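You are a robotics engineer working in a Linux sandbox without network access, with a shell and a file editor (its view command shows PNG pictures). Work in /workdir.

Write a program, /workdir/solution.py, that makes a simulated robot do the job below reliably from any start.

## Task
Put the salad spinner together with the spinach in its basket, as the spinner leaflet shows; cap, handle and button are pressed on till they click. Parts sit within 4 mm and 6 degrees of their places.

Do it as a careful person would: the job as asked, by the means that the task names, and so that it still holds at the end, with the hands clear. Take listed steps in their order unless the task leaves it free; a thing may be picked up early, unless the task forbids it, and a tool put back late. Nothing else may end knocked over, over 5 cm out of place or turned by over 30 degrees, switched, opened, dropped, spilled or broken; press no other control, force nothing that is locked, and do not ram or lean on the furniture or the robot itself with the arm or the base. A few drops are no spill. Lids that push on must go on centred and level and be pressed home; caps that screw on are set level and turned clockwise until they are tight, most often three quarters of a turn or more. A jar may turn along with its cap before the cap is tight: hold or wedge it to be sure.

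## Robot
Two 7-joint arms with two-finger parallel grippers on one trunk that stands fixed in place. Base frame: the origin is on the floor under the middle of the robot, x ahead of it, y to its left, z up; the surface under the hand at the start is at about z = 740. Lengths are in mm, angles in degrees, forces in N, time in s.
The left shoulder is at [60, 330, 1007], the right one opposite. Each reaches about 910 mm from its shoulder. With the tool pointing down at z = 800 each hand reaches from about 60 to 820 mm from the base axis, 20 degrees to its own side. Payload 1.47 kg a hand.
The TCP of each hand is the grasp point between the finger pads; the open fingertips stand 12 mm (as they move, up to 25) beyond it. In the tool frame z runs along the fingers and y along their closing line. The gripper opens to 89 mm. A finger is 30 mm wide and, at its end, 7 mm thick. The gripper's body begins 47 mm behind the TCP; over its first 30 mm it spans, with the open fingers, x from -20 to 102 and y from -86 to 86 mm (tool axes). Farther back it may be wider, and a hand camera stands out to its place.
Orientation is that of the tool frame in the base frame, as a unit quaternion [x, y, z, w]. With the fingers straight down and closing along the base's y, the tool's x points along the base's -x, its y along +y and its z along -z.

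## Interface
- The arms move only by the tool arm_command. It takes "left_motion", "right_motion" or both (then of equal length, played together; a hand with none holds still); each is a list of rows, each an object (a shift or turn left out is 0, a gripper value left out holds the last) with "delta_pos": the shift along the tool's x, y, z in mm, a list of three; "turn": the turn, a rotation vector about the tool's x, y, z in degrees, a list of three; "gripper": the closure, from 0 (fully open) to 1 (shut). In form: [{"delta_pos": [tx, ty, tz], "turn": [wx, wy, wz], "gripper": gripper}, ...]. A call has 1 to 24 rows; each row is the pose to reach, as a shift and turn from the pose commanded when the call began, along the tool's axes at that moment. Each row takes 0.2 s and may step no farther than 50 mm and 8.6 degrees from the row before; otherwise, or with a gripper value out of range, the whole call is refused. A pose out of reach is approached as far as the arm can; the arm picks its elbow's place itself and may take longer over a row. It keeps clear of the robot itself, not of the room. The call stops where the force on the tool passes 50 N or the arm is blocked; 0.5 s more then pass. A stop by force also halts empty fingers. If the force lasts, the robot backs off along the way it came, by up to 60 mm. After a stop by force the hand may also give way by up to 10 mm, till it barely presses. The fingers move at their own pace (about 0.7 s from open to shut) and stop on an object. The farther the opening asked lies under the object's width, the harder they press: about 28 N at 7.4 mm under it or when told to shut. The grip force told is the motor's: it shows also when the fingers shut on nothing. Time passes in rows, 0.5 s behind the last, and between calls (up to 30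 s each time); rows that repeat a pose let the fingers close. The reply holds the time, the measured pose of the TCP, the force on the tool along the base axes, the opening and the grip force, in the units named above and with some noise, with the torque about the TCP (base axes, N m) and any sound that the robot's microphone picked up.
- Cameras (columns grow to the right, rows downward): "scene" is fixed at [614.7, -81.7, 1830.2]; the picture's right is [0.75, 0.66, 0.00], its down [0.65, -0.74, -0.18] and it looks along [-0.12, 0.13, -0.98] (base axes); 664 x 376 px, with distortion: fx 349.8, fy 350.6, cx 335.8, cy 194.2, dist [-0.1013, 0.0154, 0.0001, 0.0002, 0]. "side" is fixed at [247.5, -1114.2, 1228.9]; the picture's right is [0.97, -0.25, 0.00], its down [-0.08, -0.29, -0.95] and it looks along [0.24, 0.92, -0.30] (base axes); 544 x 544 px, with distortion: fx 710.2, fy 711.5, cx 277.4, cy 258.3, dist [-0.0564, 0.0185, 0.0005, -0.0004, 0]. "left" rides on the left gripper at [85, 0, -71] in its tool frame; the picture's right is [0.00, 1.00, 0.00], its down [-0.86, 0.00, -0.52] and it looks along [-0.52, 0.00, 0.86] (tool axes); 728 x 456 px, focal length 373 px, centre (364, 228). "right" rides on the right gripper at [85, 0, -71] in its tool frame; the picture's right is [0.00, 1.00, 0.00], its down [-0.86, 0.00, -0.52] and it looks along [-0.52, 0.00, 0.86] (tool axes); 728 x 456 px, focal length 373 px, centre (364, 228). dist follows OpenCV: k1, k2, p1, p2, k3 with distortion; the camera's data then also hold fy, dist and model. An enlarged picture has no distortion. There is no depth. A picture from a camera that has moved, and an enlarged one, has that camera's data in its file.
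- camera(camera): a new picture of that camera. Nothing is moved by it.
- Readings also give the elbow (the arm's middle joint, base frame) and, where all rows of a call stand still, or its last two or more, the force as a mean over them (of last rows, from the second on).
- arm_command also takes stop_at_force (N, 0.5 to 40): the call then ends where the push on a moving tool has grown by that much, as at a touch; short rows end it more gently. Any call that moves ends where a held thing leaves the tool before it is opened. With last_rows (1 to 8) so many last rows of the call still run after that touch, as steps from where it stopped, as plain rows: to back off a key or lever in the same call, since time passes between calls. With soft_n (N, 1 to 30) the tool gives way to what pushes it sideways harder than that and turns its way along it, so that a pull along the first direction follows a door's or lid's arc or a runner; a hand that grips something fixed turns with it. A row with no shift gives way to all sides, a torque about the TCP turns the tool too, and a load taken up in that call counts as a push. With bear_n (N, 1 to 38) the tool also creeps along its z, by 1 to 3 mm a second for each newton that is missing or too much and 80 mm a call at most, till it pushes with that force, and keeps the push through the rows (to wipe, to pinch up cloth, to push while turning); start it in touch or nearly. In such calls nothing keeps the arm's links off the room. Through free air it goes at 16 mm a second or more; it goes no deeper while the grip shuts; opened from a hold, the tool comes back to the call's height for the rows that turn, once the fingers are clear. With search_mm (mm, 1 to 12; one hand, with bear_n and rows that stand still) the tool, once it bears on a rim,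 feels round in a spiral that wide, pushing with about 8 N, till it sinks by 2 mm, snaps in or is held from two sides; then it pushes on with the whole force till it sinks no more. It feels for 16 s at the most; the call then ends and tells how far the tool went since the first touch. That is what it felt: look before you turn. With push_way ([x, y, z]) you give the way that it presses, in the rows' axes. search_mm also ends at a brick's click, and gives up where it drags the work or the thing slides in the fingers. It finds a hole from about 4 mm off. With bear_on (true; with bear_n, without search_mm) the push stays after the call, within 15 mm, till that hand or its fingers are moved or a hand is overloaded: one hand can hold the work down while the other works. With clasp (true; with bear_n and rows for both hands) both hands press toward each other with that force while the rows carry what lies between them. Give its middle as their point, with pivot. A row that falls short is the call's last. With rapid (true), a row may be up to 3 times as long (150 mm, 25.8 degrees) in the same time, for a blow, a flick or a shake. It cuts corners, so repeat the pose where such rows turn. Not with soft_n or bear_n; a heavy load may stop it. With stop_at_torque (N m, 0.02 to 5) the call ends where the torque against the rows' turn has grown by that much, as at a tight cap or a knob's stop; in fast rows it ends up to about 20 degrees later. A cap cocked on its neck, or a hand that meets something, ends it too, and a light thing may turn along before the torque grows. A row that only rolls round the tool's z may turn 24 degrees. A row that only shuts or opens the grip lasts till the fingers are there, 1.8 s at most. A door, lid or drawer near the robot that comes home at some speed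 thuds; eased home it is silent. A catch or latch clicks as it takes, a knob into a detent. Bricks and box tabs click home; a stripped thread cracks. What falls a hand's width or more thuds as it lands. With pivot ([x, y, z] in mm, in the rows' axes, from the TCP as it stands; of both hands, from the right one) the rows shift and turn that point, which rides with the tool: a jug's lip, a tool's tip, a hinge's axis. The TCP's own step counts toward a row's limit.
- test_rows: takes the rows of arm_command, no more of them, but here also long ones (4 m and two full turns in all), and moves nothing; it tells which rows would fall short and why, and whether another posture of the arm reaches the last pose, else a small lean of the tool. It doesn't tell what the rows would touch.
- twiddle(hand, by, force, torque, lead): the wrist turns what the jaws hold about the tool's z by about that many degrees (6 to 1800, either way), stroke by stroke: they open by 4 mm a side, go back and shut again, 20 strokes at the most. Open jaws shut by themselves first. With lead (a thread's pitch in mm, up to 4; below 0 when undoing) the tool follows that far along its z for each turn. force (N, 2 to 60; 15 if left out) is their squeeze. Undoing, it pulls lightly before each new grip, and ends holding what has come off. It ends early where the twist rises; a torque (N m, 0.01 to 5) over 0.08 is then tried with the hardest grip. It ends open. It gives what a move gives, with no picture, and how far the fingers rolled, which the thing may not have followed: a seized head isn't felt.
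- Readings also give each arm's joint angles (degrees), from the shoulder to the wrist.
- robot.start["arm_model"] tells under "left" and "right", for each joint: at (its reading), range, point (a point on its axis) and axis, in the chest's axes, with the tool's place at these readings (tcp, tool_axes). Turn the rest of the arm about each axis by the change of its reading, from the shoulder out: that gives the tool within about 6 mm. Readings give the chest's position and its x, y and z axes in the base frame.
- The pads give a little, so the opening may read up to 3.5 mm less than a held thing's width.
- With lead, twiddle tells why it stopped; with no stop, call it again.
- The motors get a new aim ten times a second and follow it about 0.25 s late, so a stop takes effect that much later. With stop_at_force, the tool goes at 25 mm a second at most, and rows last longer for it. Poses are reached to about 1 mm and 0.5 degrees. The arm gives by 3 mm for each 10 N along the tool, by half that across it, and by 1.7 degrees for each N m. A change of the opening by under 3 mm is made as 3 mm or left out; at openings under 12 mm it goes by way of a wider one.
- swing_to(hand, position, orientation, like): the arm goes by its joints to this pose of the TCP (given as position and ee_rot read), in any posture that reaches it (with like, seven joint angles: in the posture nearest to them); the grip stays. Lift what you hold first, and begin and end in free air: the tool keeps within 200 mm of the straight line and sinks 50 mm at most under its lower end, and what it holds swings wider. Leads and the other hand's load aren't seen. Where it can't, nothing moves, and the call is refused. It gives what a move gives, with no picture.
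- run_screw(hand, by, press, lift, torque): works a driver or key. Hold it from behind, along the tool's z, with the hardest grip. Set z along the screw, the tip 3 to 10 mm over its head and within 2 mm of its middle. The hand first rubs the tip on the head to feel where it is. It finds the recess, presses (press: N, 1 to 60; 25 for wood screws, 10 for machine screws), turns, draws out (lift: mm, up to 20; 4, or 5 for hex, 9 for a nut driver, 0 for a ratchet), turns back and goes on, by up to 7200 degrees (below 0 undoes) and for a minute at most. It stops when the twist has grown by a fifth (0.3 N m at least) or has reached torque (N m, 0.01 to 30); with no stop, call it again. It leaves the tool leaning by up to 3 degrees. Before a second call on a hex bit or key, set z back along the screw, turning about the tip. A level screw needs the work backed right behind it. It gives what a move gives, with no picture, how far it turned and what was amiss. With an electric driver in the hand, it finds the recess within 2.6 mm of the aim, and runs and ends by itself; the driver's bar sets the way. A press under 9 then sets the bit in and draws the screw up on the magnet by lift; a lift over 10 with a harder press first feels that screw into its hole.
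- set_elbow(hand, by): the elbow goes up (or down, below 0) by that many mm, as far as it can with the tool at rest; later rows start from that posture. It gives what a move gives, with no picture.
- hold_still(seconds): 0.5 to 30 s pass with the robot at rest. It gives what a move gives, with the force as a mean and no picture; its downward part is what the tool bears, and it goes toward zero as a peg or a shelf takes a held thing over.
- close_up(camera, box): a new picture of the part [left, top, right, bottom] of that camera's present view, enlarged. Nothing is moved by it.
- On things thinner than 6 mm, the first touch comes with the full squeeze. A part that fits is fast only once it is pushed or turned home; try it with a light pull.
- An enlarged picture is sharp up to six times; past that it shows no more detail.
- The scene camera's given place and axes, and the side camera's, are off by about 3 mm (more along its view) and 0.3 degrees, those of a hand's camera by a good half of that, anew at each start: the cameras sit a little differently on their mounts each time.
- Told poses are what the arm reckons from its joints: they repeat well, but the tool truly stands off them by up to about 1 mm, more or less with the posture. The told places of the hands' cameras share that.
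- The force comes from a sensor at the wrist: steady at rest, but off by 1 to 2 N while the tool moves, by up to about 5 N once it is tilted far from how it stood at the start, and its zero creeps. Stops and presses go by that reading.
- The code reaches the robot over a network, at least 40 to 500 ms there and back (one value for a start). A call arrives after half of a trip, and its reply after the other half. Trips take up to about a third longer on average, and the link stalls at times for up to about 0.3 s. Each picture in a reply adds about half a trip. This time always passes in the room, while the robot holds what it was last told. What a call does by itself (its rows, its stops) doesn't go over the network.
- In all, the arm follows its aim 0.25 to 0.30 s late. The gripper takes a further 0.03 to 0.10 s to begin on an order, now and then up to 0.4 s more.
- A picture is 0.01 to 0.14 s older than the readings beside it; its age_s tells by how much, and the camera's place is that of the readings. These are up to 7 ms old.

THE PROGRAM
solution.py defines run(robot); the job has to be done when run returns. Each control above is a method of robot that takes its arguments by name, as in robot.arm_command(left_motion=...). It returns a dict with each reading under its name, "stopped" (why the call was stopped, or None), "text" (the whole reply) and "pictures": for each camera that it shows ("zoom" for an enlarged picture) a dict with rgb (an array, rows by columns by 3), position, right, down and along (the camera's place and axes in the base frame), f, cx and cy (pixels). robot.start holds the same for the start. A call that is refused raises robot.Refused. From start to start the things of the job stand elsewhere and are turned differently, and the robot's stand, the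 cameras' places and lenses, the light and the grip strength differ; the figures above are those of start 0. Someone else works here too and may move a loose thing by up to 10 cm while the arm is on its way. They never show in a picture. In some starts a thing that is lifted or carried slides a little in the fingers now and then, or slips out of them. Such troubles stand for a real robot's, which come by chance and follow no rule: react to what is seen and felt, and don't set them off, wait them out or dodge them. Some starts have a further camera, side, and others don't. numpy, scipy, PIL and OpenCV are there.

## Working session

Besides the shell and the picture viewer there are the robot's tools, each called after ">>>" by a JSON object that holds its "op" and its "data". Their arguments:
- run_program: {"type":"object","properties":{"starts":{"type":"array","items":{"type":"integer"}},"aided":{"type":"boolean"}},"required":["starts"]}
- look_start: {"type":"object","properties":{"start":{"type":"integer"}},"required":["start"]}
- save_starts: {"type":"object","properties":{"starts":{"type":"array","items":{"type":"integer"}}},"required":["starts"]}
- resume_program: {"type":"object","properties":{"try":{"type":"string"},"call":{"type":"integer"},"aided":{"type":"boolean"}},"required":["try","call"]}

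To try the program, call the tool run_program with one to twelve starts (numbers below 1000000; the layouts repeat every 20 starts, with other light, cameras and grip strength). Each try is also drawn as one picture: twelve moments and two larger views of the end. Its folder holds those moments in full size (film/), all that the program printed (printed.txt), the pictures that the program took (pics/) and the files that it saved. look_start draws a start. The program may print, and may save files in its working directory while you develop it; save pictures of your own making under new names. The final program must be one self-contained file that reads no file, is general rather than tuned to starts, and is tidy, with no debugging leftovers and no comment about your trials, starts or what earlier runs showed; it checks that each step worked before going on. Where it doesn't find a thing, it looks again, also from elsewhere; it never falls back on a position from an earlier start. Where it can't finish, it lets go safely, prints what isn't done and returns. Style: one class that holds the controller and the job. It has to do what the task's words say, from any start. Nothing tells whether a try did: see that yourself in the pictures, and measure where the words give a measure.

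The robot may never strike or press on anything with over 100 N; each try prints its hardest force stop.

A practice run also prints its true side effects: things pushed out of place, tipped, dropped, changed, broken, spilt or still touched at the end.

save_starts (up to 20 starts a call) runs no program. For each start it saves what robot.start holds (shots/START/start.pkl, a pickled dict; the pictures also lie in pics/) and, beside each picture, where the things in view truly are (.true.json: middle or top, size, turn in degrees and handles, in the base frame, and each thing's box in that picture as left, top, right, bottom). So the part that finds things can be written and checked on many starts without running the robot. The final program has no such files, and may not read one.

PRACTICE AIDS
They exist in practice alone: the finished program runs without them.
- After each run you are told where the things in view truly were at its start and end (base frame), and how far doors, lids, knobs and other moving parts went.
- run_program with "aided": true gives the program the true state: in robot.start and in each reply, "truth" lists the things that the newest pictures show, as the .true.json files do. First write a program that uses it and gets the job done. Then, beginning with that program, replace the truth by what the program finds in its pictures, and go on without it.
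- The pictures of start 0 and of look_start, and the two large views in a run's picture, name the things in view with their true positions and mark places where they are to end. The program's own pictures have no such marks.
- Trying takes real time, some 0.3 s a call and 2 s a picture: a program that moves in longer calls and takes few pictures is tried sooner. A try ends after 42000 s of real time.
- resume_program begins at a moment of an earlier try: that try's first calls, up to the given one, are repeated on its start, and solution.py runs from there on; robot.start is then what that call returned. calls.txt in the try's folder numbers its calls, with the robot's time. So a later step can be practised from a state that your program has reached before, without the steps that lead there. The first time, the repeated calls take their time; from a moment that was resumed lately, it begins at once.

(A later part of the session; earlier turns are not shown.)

>>> {"op": "run_program", "data": {"starts": [1,7,14,15,18], "aided": true}}

```text
start 1: the program crashed; ended at 6 s after 1 calls; force stops 0; side effects: none; picture: runs/033_start1/film.png
truly, at the start (base frame, mm): spinner bowl middle [579.0, 27.0, 788.0], turned -76.0 degrees; spinner basket middle [649.0, 251.0, 780.0], turned -89.0 degrees; bunch of fresh spinach middle [687.0, 399.0, 764.0], turned -89.0 degrees; bunch of fresh spinach middle [620.0, 378.0, 764.0], turned -29.0 degrees; bunch of fresh spinach middle [527.0, 207.0, 764.0], turned -111.0 degrees; drive disc middle [512.0, 352.0, 765.0], turned -89.0 degrees; spinner lid middle [651.0, -198.0, 760.0], turned -90.0 degrees; small gear middle [693.0, -368.0, 752.0], turned -113.0 degrees; crank wheel middle [498.0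, -132.0, 757.0], turned -132.0 degrees; axle cap middle [523.0, -267.0, 751.0], turned 145.0 degrees; crank handle middle [463.0, -258.0, 755.0], turned -117.0 degrees; brake button middle [573.0, -340.0, 759.0], turned -94.0 degrees; grey tray middle [598.0, -240.0, 745.0], turned -90.0 degrees; grey tray middle [582.0, 302.0, 745.0], turned -89.0 degrees
truly, at the end (base frame, mm): spinner bowl middle [579.0, 27.0, 788.0], turned -76.0 degrees; spinner basket middle [649.0, 251.0, 780.0], turned -89.0 degrees; bunch of fresh spinach middle [687.0, 399.0, 764.0], turned -89.0 degrees; bunch of fresh spinach middle [620.0, 378.0, 764.0], turned -29.0 degrees; bunch of fresh spinach middle [527.0, 207.0, 764.0], turned -111.0 degrees; drive disc middle [512.0, 352.0, 765.0], turned -89.0 degrees; spinner lid middle [651.0, -198.0, 760.0], turned -90.0 degrees; small gear middle [693.0, -368.0, 752.0], turned -113.0 degrees; crank wheel middle [498.0, -132.0, 757.0], turned -132.0 degrees; axle cap middle [523.0, -267.0, 751.0], turned 145.0 degrees; crank handle middle [463.0, -258.0, 755.0], turned -117.0 degrees; brake button middle [573.0, -340.0, 759.0], turned -94.0 degrees; grey tray middle [598.0, -240.0, 745.0], turned -90.0 degrees; grey tray middle [582.0, 302.0, 745.0], turned -89.0 degrees
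~~~^^^^^^^^^^^^^^^^^^^^^^^^^^^^^^^^^^^^^^^^^^^^^^^^^^^^^^^^^^^^^^^^^^^^^^^^^^^^^
  File "solution.py", line 848, in travel
    if not (self.cross(hand, goal) or self.cross(hand, goal)):
            ~~~~~~~~~~^^^^^^^^^^^^
  File "solution.py", line 867, in cross
    if self.tool(hand)[2, 3] > path[0][2, 3] - 12 and self.follow(hand, path[1:], pace) not in (None, OUT_OF_REACH):
                                                      ~~~~~~~~~~~^^^^^^^^^^^^^^^^^^^^^^
  File "solution.py", line 1521, in follow
    return _follow(self,hand,path,pace,**o)
  File "solution.py", line 778, in follow
    stopped = self.command(hand, rows, **options)
  File "solution.py", line 762, in command
    reply = self.robot.arm_command(**{hand + '_motion': rows}, **options)
  File "solution.py", line 1484, in call
    log(_D.calls,'%.0fs'%r['time'],h[0],'/'.join(st),len(rows),np.array(r[h+'_position']),'yaw %.0f lean %.0f'%(wrap(bearing(T[:3,1])-90),180-lean(T)),'F',np.array(r[h+'_contact_force']),'o',r[h+'_opening'],r[h+'_grip_force'],'J',*np.round(r[h+'_joint angles']).astype(int).tolist(),*['%s=%s'%(q,v) for q,v in k.items() if q in('bear_n','search_mm')],extra or '')
    ~~~^^^^^^^^^^^^^^^^^^^^^^^^^^^^^^^^^^^^^^^^^^^^^^^^^^^^^^^^^^^^^^^^^^^^^^^^^^^^^^^^^^^^^^^^^^^^^^^^^^^^^^^^^^^^^^^^^^^^^^^^^^^^^^^^^^^^^^^^^^^^^^^^^^^^^^^^^^^^^^^^^^^^^^^^^^^^^^^^^^^^^^^^^^^^^^^^^^^^^^^^^^^^^^^^^^^^^^^^^^^^^^^^^^^^^^^^^^^^^^^^^^^^^^^^^^^^^^^^^^^^^^^^^^^^^^^^^^^^^^^^^^^^^^^^^^^^^^^^^^^^^^^^^^^^^^^^^^^^^^^^^^^^^^^^^^^^^^^^^^^^^^^^^^^^^^^^^^^^
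  File "solution.py", line 1443, in log
    def log(*a): _print(*a,file=_L)
                 ~~~~~~^^^^^^^^^^^^
TypeError: <lambda>() got an unexpected keyword argument 'file'

During handling of the above exception, another exception occurred:

Traceback (most recent call last):
  File "solution.py", line 1543, in run
    except Exception: print(traceback.format_exc()[-900:])
                      ~~~~~^^^^^^^^^^^^^^^^^^^^^^^^^^^^^^^
  File "solution.py", line 1445, in print
    def print(*a): _print(*a); log('PRINT',*a)
                               ~~~^^^^^^^^^^^^
  File "solution.py", line 1443, in log
    def log(*a): _print(*a,file=_L)
                 ~~~~~~^^^^^^^^^^^^
TypeError: <lambda>() got an unexpected keyword argument 'file'

start 7: the program crashed; ended at 6 s after 1 calls; force stops 0; side effects: none; picture: runs/033_start7/film.png
truly, at the start (base frame, mm): spinner bowl middle [407.0, -25.0, 788.0], turned 169.0 degrees; spinner basket middle [502.0, 197.0, 780.0], turned -88.0 degrees; bunch of fresh spinach middle [540.0, 345.0, 764.0], turned -88.0 degrees; bunch of fresh spinach middle [472.0, 324.0, 764.0], turned -28.0 degrees; bunch of fresh spinach middle [357.0, 169.0, 764.0], turned 81.0 degrees; drive disc middle [365.0, 298.0, 765.0], turned -88.0 degrees; spinner lid middle [501.0, -248.0, 760.0], turned -90.0 degrees; small gear middle [541.0, -389.0, 752.0], turned -168.0 degrees; crank wheel middle [338.0, -215.0, 757.0], turned -143.0 degrees; axle cap middle [501.0, -411.0, 751.0], turned 165.0 degrees; crank handle middle [321.0, -267.0, 755.0], turned 101.0 degrees; brake button middle [358.0, -416.0, 759.0], turned 49.0 degrees; grey tray middle [448.0, -290.0, 745.0], turned -90.0 degrees; spinner leaflet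 middle [742.0, 12.0, 873.0], turned -92.0 degrees; grey tray middle [434.0, 247.0, 745.0], turned -88.0 degrees
truly, at the end (base frame, mm): spinner bowl middle [407.0, -25.0, 788.0], turned 169.0 degrees; spinner basket middle [502.0, 197.0, 780.0], turned -88.0 degrees; bunch of fresh spinach middle [540.0, 345.0, 764.0], turned -88.0 degrees; bunch of fresh spinach middle [472.0, 324.0, 764.0], turned -28.0 degrees; bunch of fresh spinach middle [357.0, 169.0, 764.0], turned 81.0 degrees; drive disc middle [365.0, 298.0, 765.0], turned -88.0 degrees; spinner lid middle [501.0, -248.0, 760.0], turned -90.0 degrees; small gear middle [541.0, -389.0, 752.0], turned -168.0 degrees; crank wheel middle [338.0, -215.0, 757.0], turned -143.0 degrees; axle cap middle [501.0, -411.0, 751.0], turned 165.0 degrees; crank handle middle [321.0, -267.0, 755.0], turned 101.0 degrees; brake button middle [358.0, -416.0, 759.0], turned 49.0 degrees; grey tray middle [448.0, -290.0, 745.0], turned -90.0 degrees; grey tray middle [434.0, 247.0, 745.0], turned -88.0 degrees; spinner leaflet middle [742.0, 12.0, 873.0], turned -92.0 degrees
~~~^^^^^^^^^^^^^^^^^^^^^^^^^^^^^^^^^^^^^^^^^^^^^^^^^^^^^^^^^^^^^^^^^^^^^^^^^^^^^
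  File "solution.py", line 848, in travel
    if not (self.cross(hand, goal) or self.cross(hand, goal)):
            ~~~~~~~~~~^^^^^^^^^^^^
  File "solution.py", line 867, in cross
    if self.tool(hand)[2, 3] > path[0][2, 3] - 12 and self.follow(hand, path[1:], pace) not in (None, OUT_OF_REACH):
                                                      ~~~~~~~~~~~^^^^^^^^^^^^^^^^^^^^^^
  File "solution.py", line 1521, in follow
    return _follow(self,hand,path,pace,**o)
  File "solution.py", line 778, in follow
    stopped = self.command(hand, rows, **options)
  File "solution.py", line 762, in command
    reply = self.robot.arm_command(**{hand + '_motion': rows}, **options)
  File "solution.py", line 1484, in call
    log(_D.calls,'%.0fs'%r['time'],h[0],'/'.join(st),len(rows),np.array(r[h+'_position']),'yaw %.0f lean %.0f'%(wrap(bearing(T[:3,1])-90),180-lean(T)),'F',np.array(r[h+'_contact_force']),'o',r[h+'_opening'],r[h+'_grip_force'],'J',*np.round(r[h+'_joint angles']).astype(int).tolist(),*['%s=%s'%(q,v) for q,v in k.items() if q in('bear_n','search_mm')],extra or '')
    ~~~^^^^^^^^^^^^^^^^^^^^^^^^^^^^^^^^^^^^^^^^^^^^^^^^^^^^^^^^^^^^^^^^^^^^^^^^^^^^^^^^^^^^^^^^^^^^^^^^^^^^^^^^^^^^^^^^^^^^^^^^^^^^^^^^^^^^^^^^^^^^^^^^^^^^^^^^^^^^^^^^^^^^^^^^^^^^^^^^^^^^^^^^^^^^^^^^^^^^^^^^^^^^^^^^^^^^^^^^^^^^^^^^^^^^^^^^^^^^^^^^^^^^^^^^^^^^^^^^^^^^^^^^^^^^^^^^^^^^^^^^^^^^^^^^^^^^^^^^^^^^^^^^^^^^^^^^^^^^^^^^^^^^^^^^^^^^^^^^^^^^^^^^^^^^^^^^^^^^
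  File "solution.py", line 1443, in log
    def log(*a): _print(*a,file=_L)
                 ~~~~~~^^^^^^^^^^^^
TypeError: <lambda>() got an unexpected keyword argument 'file'

During handling of the above exception, another exception occurred:

Traceback (most recent call last):
  File "solution.py", line 1543, in run
    except Exception: print(traceback.format_exc()[-900:])
                      ~~~~~^^^^^^^^^^^^^^^^^^^^^^^^^^^^^^^
  File "solution.py", line 1445, in print
    def print(*a): _print(*a); log('PRINT',*a)
                               ~~~^^^^^^^^^^^^
  File "solution.py", line 1443, in log
    def log(*a): _print(*a,file=_L)
                 ~~~~~~^^^^^^^^^^^^
TypeError: <lambda>() got an unexpected keyword argument 'file'

start 14: the program crashed; ended at 6 s after 1 calls; force stops 0; side effects: none; picture: runs/033_start14/film.png
truly, at the start (base frame, mm): spinner bowl middle [590.0, 38.0, 788.0], turned -1.0 degrees; spinner basket middle [714.0, 248.0, 780.0], turned -90.0 degrees; bunch of fresh spinach middle [702.0, 414.0, 764.0], turned 86.0 degrees; bunch of fresh spinach middle [830.0, 439.0, 760.0], turned 82.0 degrees; bunch of fresh spinach middle [560.0, 185.0, 764.0], turned -56.0 degrees; drive disc middle [580.0, 352.0, 765.0], turned -90.0 degrees; spinner lid middle [701.0, -198.0, 760.0], turned -90.0 degrees; small gear middle [729.0, -352.0, 752.0], turned 41.0 degrees; crank wheel middle [548.0, -160.0, 757.0], turned -50.0 degrees; axle cap middle [683.0, -366.0, 751.0], turned -21.0 degrees; crank handle middle [520.0, -326.0, 755.0], turned 127.0 degrees; brake button middle [574.0, -315.0, 759.0], turned 160.0 degrees; grey tray middle [648.0, -240.0, 745.0], turned -90.0 degrees; grey tray middle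 [648.0, 300.0, 745.0], turned -90.0 degrees
truly, at the end (base frame, mm): spinner bowl middle [590.0, 38.0, 788.0], turned -1.0 degrees; spinner basket middle [714.0, 248.0, 780.0], turned -90.0 degrees; bunch of fresh spinach middle [702.0, 414.0, 764.0], turned 86.0 degrees; bunch of fresh spinach middle [830.0, 439.0, 760.0], turned 82.0 degrees; bunch of fresh spinach middle [560.0, 185.0, 764.0], turned -56.0 degrees; drive disc middle [580.0, 352.0, 765.0], turned -90.0 degrees; spinner lid middle [701.0, -198.0, 760.0], turned -90.0 degrees; small gear middle [729.0, -352.0, 752.0], turned 41.0 degrees; crank wheel middle [548.0, -160.0, 757.0], turned -50.0 degrees; axle cap middle [683.0, -366.0, 751.0], turned -21.0 degrees; crank handle middle [520.0, -326.0, 755.0], turned 127.0 degrees; brake button middle [574.0, -315.0, 759.0], turned 160.0 degrees; grey tray middle [648.0, 300.0, 745.0], turned -90.0 degrees; grey tray middle [648.0, -240.0, 745.0], turned -90.0 degrees
~~~^^^^^^^^^^^^^^^^^^^^^^^^^^^^^^^^^^^^^^^^^^^^^^^^^^^^^^^^^^^^^^^^^^^^^^^^^^^^^
  File "solution.py", line 848, in travel
    if not (self.cross(hand, goal) or self.cross(hand, goal)):
            ~~~~~~~~~~^^^^^^^^^^^^
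  File "solution.py", line 867, in cross
    if self.tool(hand)[2, 3] > path[0][2, 3] - 12 and self.follow(hand, path[1:], pace) not in (None, OUT_OF_REACH):
                                                      ~~~~~~~~~~~^^^^^^^^^^^^^^^^^^^^^^
  File "solution.py", line 1521, in follow
    return _follow(self,hand,path,pace,**o)
  File "solution.py", line 778, in follow
    stopped = self.command(hand, rows, **options)
  File "solution.py", line 762, in command
    reply = self.robot.arm_command(**{hand + '_motion': rows}, **options)
  File "solution.py", line 1484, in call
    log(_D.calls,'%.0fs'%r['time'],h[0],'/'.join(st),len(rows),np.array(r[h+'_position']),'yaw %.0f lean %.0f'%(wrap(bearing(T[:3,1])-90),180-lean(T)),'F',np.array(r[h+'_contact_force']),'o',r[h+'_opening'],r[h+'_grip_force'],'J',*np.round(r[h+'_joint angles']).astype(int).tolist(),*['%s=%s'%(q,v) for q,v in k.items() if q in('bear_n','search_mm')],extra or '')
    ~~~^^^^^^^^^^^^^^^^^^^^^^^^^^^^^^^^^^^^^^^^^^^^^^^^^^^^^^^^^^^^^^^^^^^^^^^^^^^^^^^^^^^^^^^^^^^^^^^^^^^^^^^^^^^^^^^^^^^^^^^^^^^^^^^^^^^^^^^^^^^^^^^^^^^^^^^^^^^^^^^^^^^^^^^^^^^^^^^^^^^^^^^^^^^^^^^^^^^^^^^^^^^^^^^^^^^^^^^^^^^^^^^^^^^^^^^^^^^^^^^^^^^^^^^^^^^^^^^^^^^^^^^^^^^^^^^^^^^^^^^^^^^^^^^^^^^^^^^^^^^^^^^^^^^^^^^^^^^^^^^^^^^^^^^^^^^^^^^^^^^^^^^^^^^^^^^^^^^^
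  File "solution.py", line 1443, in log
    def log(*a): _print(*a,file=_L)
                 ~~~~~~^^^^^^^^^^^^
TypeError: <lambda>() got an unexpected keyword argument 'file'

During handling of the above exception, another exception occurred:

Traceback (most recent call last):
  File "solution.py", line 1543, in run
    except Exception: print(traceback.format_exc()[-900:])
                      ~~~~~^^^^^^^^^^^^^^^^^^^^^^^^^^^^^^^
  File "solution.py", line 1445, in print
    def print(*a): _print(*a); log('PRINT',*a)
                               ~~~^^^^^^^^^^^^
  File "solution.py", line 1443, in log
    def log(*a): _print(*a,file=_L)
                 ~~~~~~^^^^^^^^^^^^
TypeError: <lambda>() got an unexpected keyword argument 'file'

start 15: the program crashed; ended at 6 s after 1 calls; force stops 0; side effects: none; picture: runs/033_start15/film.png
truly, at the start (base frame, mm): spinner bowl middle [458.0, 15.0, 788.0], turned -172.0 degrees; spinner basket middle [551.0, 225.0, 780.0], turned -91.0 degrees; bunch of fresh spinach middle [621.0, 360.0, 764.0], turned 58.0 degrees; bunch of fresh spinach middle [527.0, 353.0, 764.0], turned -31.0 degrees; bunch of fresh spinach middle [415.0, 216.0, 764.0], turned -164.0 degrees; drive disc middle [419.0, 331.0, 765.0], turned -91.0 degrees; spinner lid middle [551.0, -198.0, 760.0], turned -90.0 degrees; small gear middle [603.0, -340.0, 752.0], turned -90.0 degrees; crank wheel middle [398.0, -160.0, 757.0], turned -50.0 degrees; axle cap middle [412.0, -336.0, 751.0], turned 95.0 degrees; crank handle middle [367.0, -299.0, 755.0], turned -8.0 degrees; brake button middle [491.0, -354.0, 759.0], turned -48.0 degrees; grey tray middle [498.0, -240.0, 745.0], turned -90.0 degrees; grey tray middle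 [486.0, 278.0, 745.0], turned -91.0 degrees
truly, at the end (base frame, mm): spinner bowl middle [458.0, 15.0, 788.0], turned -172.0 degrees; spinner basket middle [551.0, 225.0, 780.0], turned -91.0 degrees; bunch of fresh spinach middle [621.0, 360.0, 764.0], turned 58.0 degrees; bunch of fresh spinach middle [527.0, 353.0, 764.0], turned -31.0 degrees; bunch of fresh spinach middle [415.0, 216.0, 764.0], turned -164.0 degrees; drive disc middle [419.0, 331.0, 765.0], turned -91.0 degrees; spinner lid middle [551.0, -198.0, 760.0], turned -90.0 degrees; small gear middle [603.0, -340.0, 752.0], turned -90.0 degrees; crank wheel middle [398.0, -160.0, 757.0], turned -50.0 degrees; axle cap middle [412.0, -336.0, 751.0], turned 95.0 degrees; crank handle middle [367.0, -299.0, 755.0], turned -8.0 degrees; brake button middle [491.0, -354.0, 759.0], turned -48.0 degrees; grey tray middle [486.0, 278.0, 745.0], turned -91.0 degrees; grey tray middle [498.0, -240.0, 745.0], turned -90.0 degrees
~~~^^^^^^^^^^^^^^^^^^^^^^^^^^^^^^^^^^^^^^^^^^^^^^^^^^^^^^^^^^^^^^^^^^^^^^^^^^^^^
  File "solution.py", line 848, in travel
    if not (self.cross(hand, goal) or self.cross(hand, goal)):
            ~~~~~~~~~~^^^^^^^^^^^^
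  File "solution.py", line 867, in cross
    if self.tool(hand)[2, 3] > path[0][2, 3] - 12 and self.follow(hand, path[1:], pace) not in (None, OUT_OF_REACH):
                                                      ~~~~~~~~~~~^^^^^^^^^^^^^^^^^^^^^^
  File "solution.py", line 1521, in follow
    return _follow(self,hand,path,pace,**o)
  File "solution.py", line 778, in follow
    stopped = self.command(hand, rows, **options)
  File "solution.py", line 762, in command
    reply = self.robot.arm_command(**{hand + '_motion': rows}, **options)
  File "solution.py", line 1484, in call
    log(_D.calls,'%.0fs'%r['time'],h[0],'/'.join(st),len(rows),np.array(r[h+'_position']),'yaw %.0f lean %.0f'%(wrap(bearing(T[:3,1])-90),180-lean(T)),'F',np.array(r[h+'_contact_force']),'o',r[h+'_opening'],r[h+'_grip_force'],'J',*np.round(r[h+'_joint angles']).astype(int).tolist(),*['%s=%s'%(q,v) for q,v in k.items() if q in('bear_n','search_mm')],extra or '')
    ~~~^^^^^^^^^^^^^^^^^^^^^^^^^^^^^^^^^^^^^^^^^^^^^^^^^^^^^^^^^^^^^^^^^^^^^^^^^^^^^^^^^^^^^^^^^^^^^^^^^^^^^^^^^^^^^^^^^^^^^^^^^^^^^^^^^^^^^^^^^^^^^^^^^^^^^^^^^^^^^^^^^^^^^^^^^^^^^^^^^^^^^^^^^^^^^^^^^^^^^^^^^^^^^^^^^^^^^^^^^^^^^^^^^^^^^^^^^^^^^^^^^^^^^^^^^^^^^^^^^^^^^^^^^^^^^^^^^^^^^^^^^^^^^^^^^^^^^^^^^^^^^^^^^^^^^^^^^^^^^^^^^^^^^^^^^^^^^^^^^^^^^^^^^^^^^^^^^^^^
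  File "solution.py", line 1443, in log
    def log(*a): _print(*a,file=_L)
                 ~~~~~~^^^^^^^^^^^^
TypeError: <lambda>() got an unexpected keyword argument 'file'

During handling of the above exception, another exception occurred:

Traceback (most recent call last):
  File "solution.py", line 1543, in run
    except Exception: print(traceback.format_exc()[-900:])
                      ~~~~~^^^^^^^^^^^^^^^^^^^^^^^^^^^^^^^
  File "solution.py", line 1445, in print
    def print(*a): _print(*a); log('PRINT',*a)
                               ~~~^^^^^^^^^^^^
  File "solution.py", line 1443, in log
    def log(*a): _print(*a,file=_L)
                 ~~~~~~^^^^^^^^^^^^
TypeError: <lambda>() got an unexpected keyword argument 'file'

start 18: the program crashed; ended at 6 s after 1 calls; force stops 0; side effects: none; picture: runs/033_start18/film.png
truly, at the start (base frame, mm): spinner bowl middle [609.0, -67.0, 788.0], turned 6.0 degrees; spinner basket middle [714.0, 148.0, 780.0], turned -90.0 degrees; bunch of fresh spinach middle [822.0, 353.0, 760.0], turned -165.0 degrees; bunch of fresh spinach middle [756.0, 292.0, 764.0], turned -69.0 degrees; bunch of fresh spinach middle [553.0, 110.0, 764.0], turned 30.0 degrees; drive disc middle [580.0, 252.0, 765.0], turned -90.0 degrees; spinner lid middle [701.0, -298.0, 760.0], turned -90.0 degrees; small gear middle [753.0, -440.0, 752.0], turned -90.0 degrees; crank wheel middle [528.0, -243.0, 757.0], turned -112.0 degrees; axle cap middle [639.0, -459.0, 751.0], turned -17.0 degrees; crank handle middle [522.0, -330.0, 755.0], turned 145.0 degrees; brake button middle [701.0, -426.0, 759.0], turned 50.0 degrees; grey tray middle [648.0, 200.0, 745.0], turned -90.0 degrees
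truly, at the end (base frame, mm): spinner bowl middle [609.0, -67.0, 788.0], turned 6.0 degrees; spinner basket middle [714.0, 148.0, 780.0], turned -90.0 degrees; bunch of fresh spinach middle [822.0, 353.0, 760.0], turned -165.0 degrees; bunch of fresh spinach middle [756.0, 292.0, 764.0], turned -69.0 degrees; bunch of fresh spinach middle [553.0, 110.0, 764.0], turned 30.0 degrees; drive disc middle [580.0, 252.0, 765.0], turned -90.0 degrees; spinner lid middle [701.0, -298.0, 760.0], turned -90.0 degrees; small gear middle [753.0, -440.0, 752.0], turned -90.0 degrees; crank wheel middle [528.0, -243.0, 757.0], turned -112.0 degrees; axle cap middle [639.0, -459.0, 751.0], turned -17.0 degrees; crank handle middle [522.0, -330.0, 755.0], turned 145.0 degrees; brake button middle [701.0, -426.0, 759.0], turned 50.0 degrees; grey tray middle [648.0, 200.0, 745.0], turned -90.0 degrees
~~~^^^^^^^^^^^^^^^^^^^^^^^^^^^^^^^^^^^^^^^^^^^^^^^^^^^^^^^^^^^^^^^^^^^^^^^^^^^^^
  File "solution.py", line 848, in travel
    if not (self.cross(hand, goal) or self.cross(hand, goal)):
            ~~~~~~~~~~^^^^^^^^^^^^
  File "solution.py", line 867, in cross
    if self.tool(hand)[2, 3] > path[0][2, 3] - 12 and self.follow(hand, path[1:], pace) not in (None, OUT_OF_REACH):
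                                                      ~~~~~~~~~~~^^^^^^^^^^^^^^^^^^^^^^
  File "solution.py", line 1521, in follow
    return _follow(self,hand,path,pace,**o)
  File "solution.py", line 778, in follow
    stopped = self.command(hand, rows, **options)
  File "solution.py", line 762, in command
    reply = self.robot.arm_command(**{hand + '_motion': rows}, **options)
  File "solution.py", line 1484, in call
    log(_D.calls,'%.0fs'%r['time'],h[0],'/'.join(st),len(rows),np.array(r[h+'_position']),'yaw %.0f lean %.0f'%(wrap(bearing(T[:3,1])-90),180-lean(T)),'F',np.array(r[h+'_contact_force']),'o',r[h+'_opening'],r[h+'_grip_force'],'J',*np.round(r[h+'_joint angles']).astype(int).tolist(),*['%s=%s'%(q,v) for q,v in k.items() if q in('bear_n','search_mm')],extra or '')
    ~~~^^^^^^^^^^^^^^^^^^^^^^^^^^^^^^^^^^^^^^^^^^^^^^^^^^^^^^^^^^^^^^^^^^^^^^^^^^^^^^^^^^^^^^^^^^^^^^^^^^^^^^^^^^^^^^^^^^^^^^^^^^^^^^^^^^^^^^^^^^^^^^^^^^^^^^^^^^^^^^^^^^^^^^^^^^^^^^^^^^^^^^^^^^^^^^^^^^^^^^^^^^^^^^^^^^^^^^^^^^^^^^^^^^^^^^^^^^^^^^^^^^^^^^^^^^^^^^^^^^^^^^^^^^^^^^^^^^^^^^^^^^^^^^^^^^^^^^^^^^^^^^^^^^^^^^^^^^^^^^^^^^^^^^^^^^^^^^^^^^^^^^^^^^^^^^^^^^^^
  File "solution.py", line 1443, in log
    def log(*a): _print(*a,file=_L)
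                 ~~~~~~^^^^^^^^^^^^
TypeError: <lambda>() got an unexpected keyword argument 'file'

During handling of the above exception, another exception occurred:

Traceback (most recent call last):
  File "solution.py", line 1543, in run
    except Exception: print(traceback.format_exc()[-900:])
                      ~~~~~^^^^^^^^^^^^^^^^^^^^^^^^^^^^^^^
  File "solution.py", line 1445, in print
    def print(*a): _print(*a); log('PRINT',*a)
                               ~~~^^^^^^^^^^^^
  File "solution.py", line 1443, in log
    def log(*a): _print(*a,file=_L)
                 ~~~~~~^^^^^^^^^^^^
TypeError: <lambda>() got an unexpected keyword argument 'file'
```

```bash
cd /workdir; cat build.sh; wc -l src/*; cat tails/big.py
```

```text
#!/bin/bash
cd /workdir; cat src/[a-y]_*.py $(for t in "$@"; do echo tails/$t.py; done) > solution.py; python3 -m py_compile solution.py
   70 src/a_geometry.py
  113 src/b_shapes.py
   53 src/c_parts.py
  124 src/d_vision.py
  147 src/e_search.py
   94 src/f_arm.py
  124 src/g_plan.py
  711 src/h_job.py
 1436 total

DROPS={'basket':2,'spinach':3,'disc':2,'lid':2}
SKIP_SPINACH=0
_assemble=SpinnerJob.assemble
SpinnerJob.assemble=lambda self,t: _assemble(self,t) if t.name in DROPS else None
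_print=lambda *a: None
```

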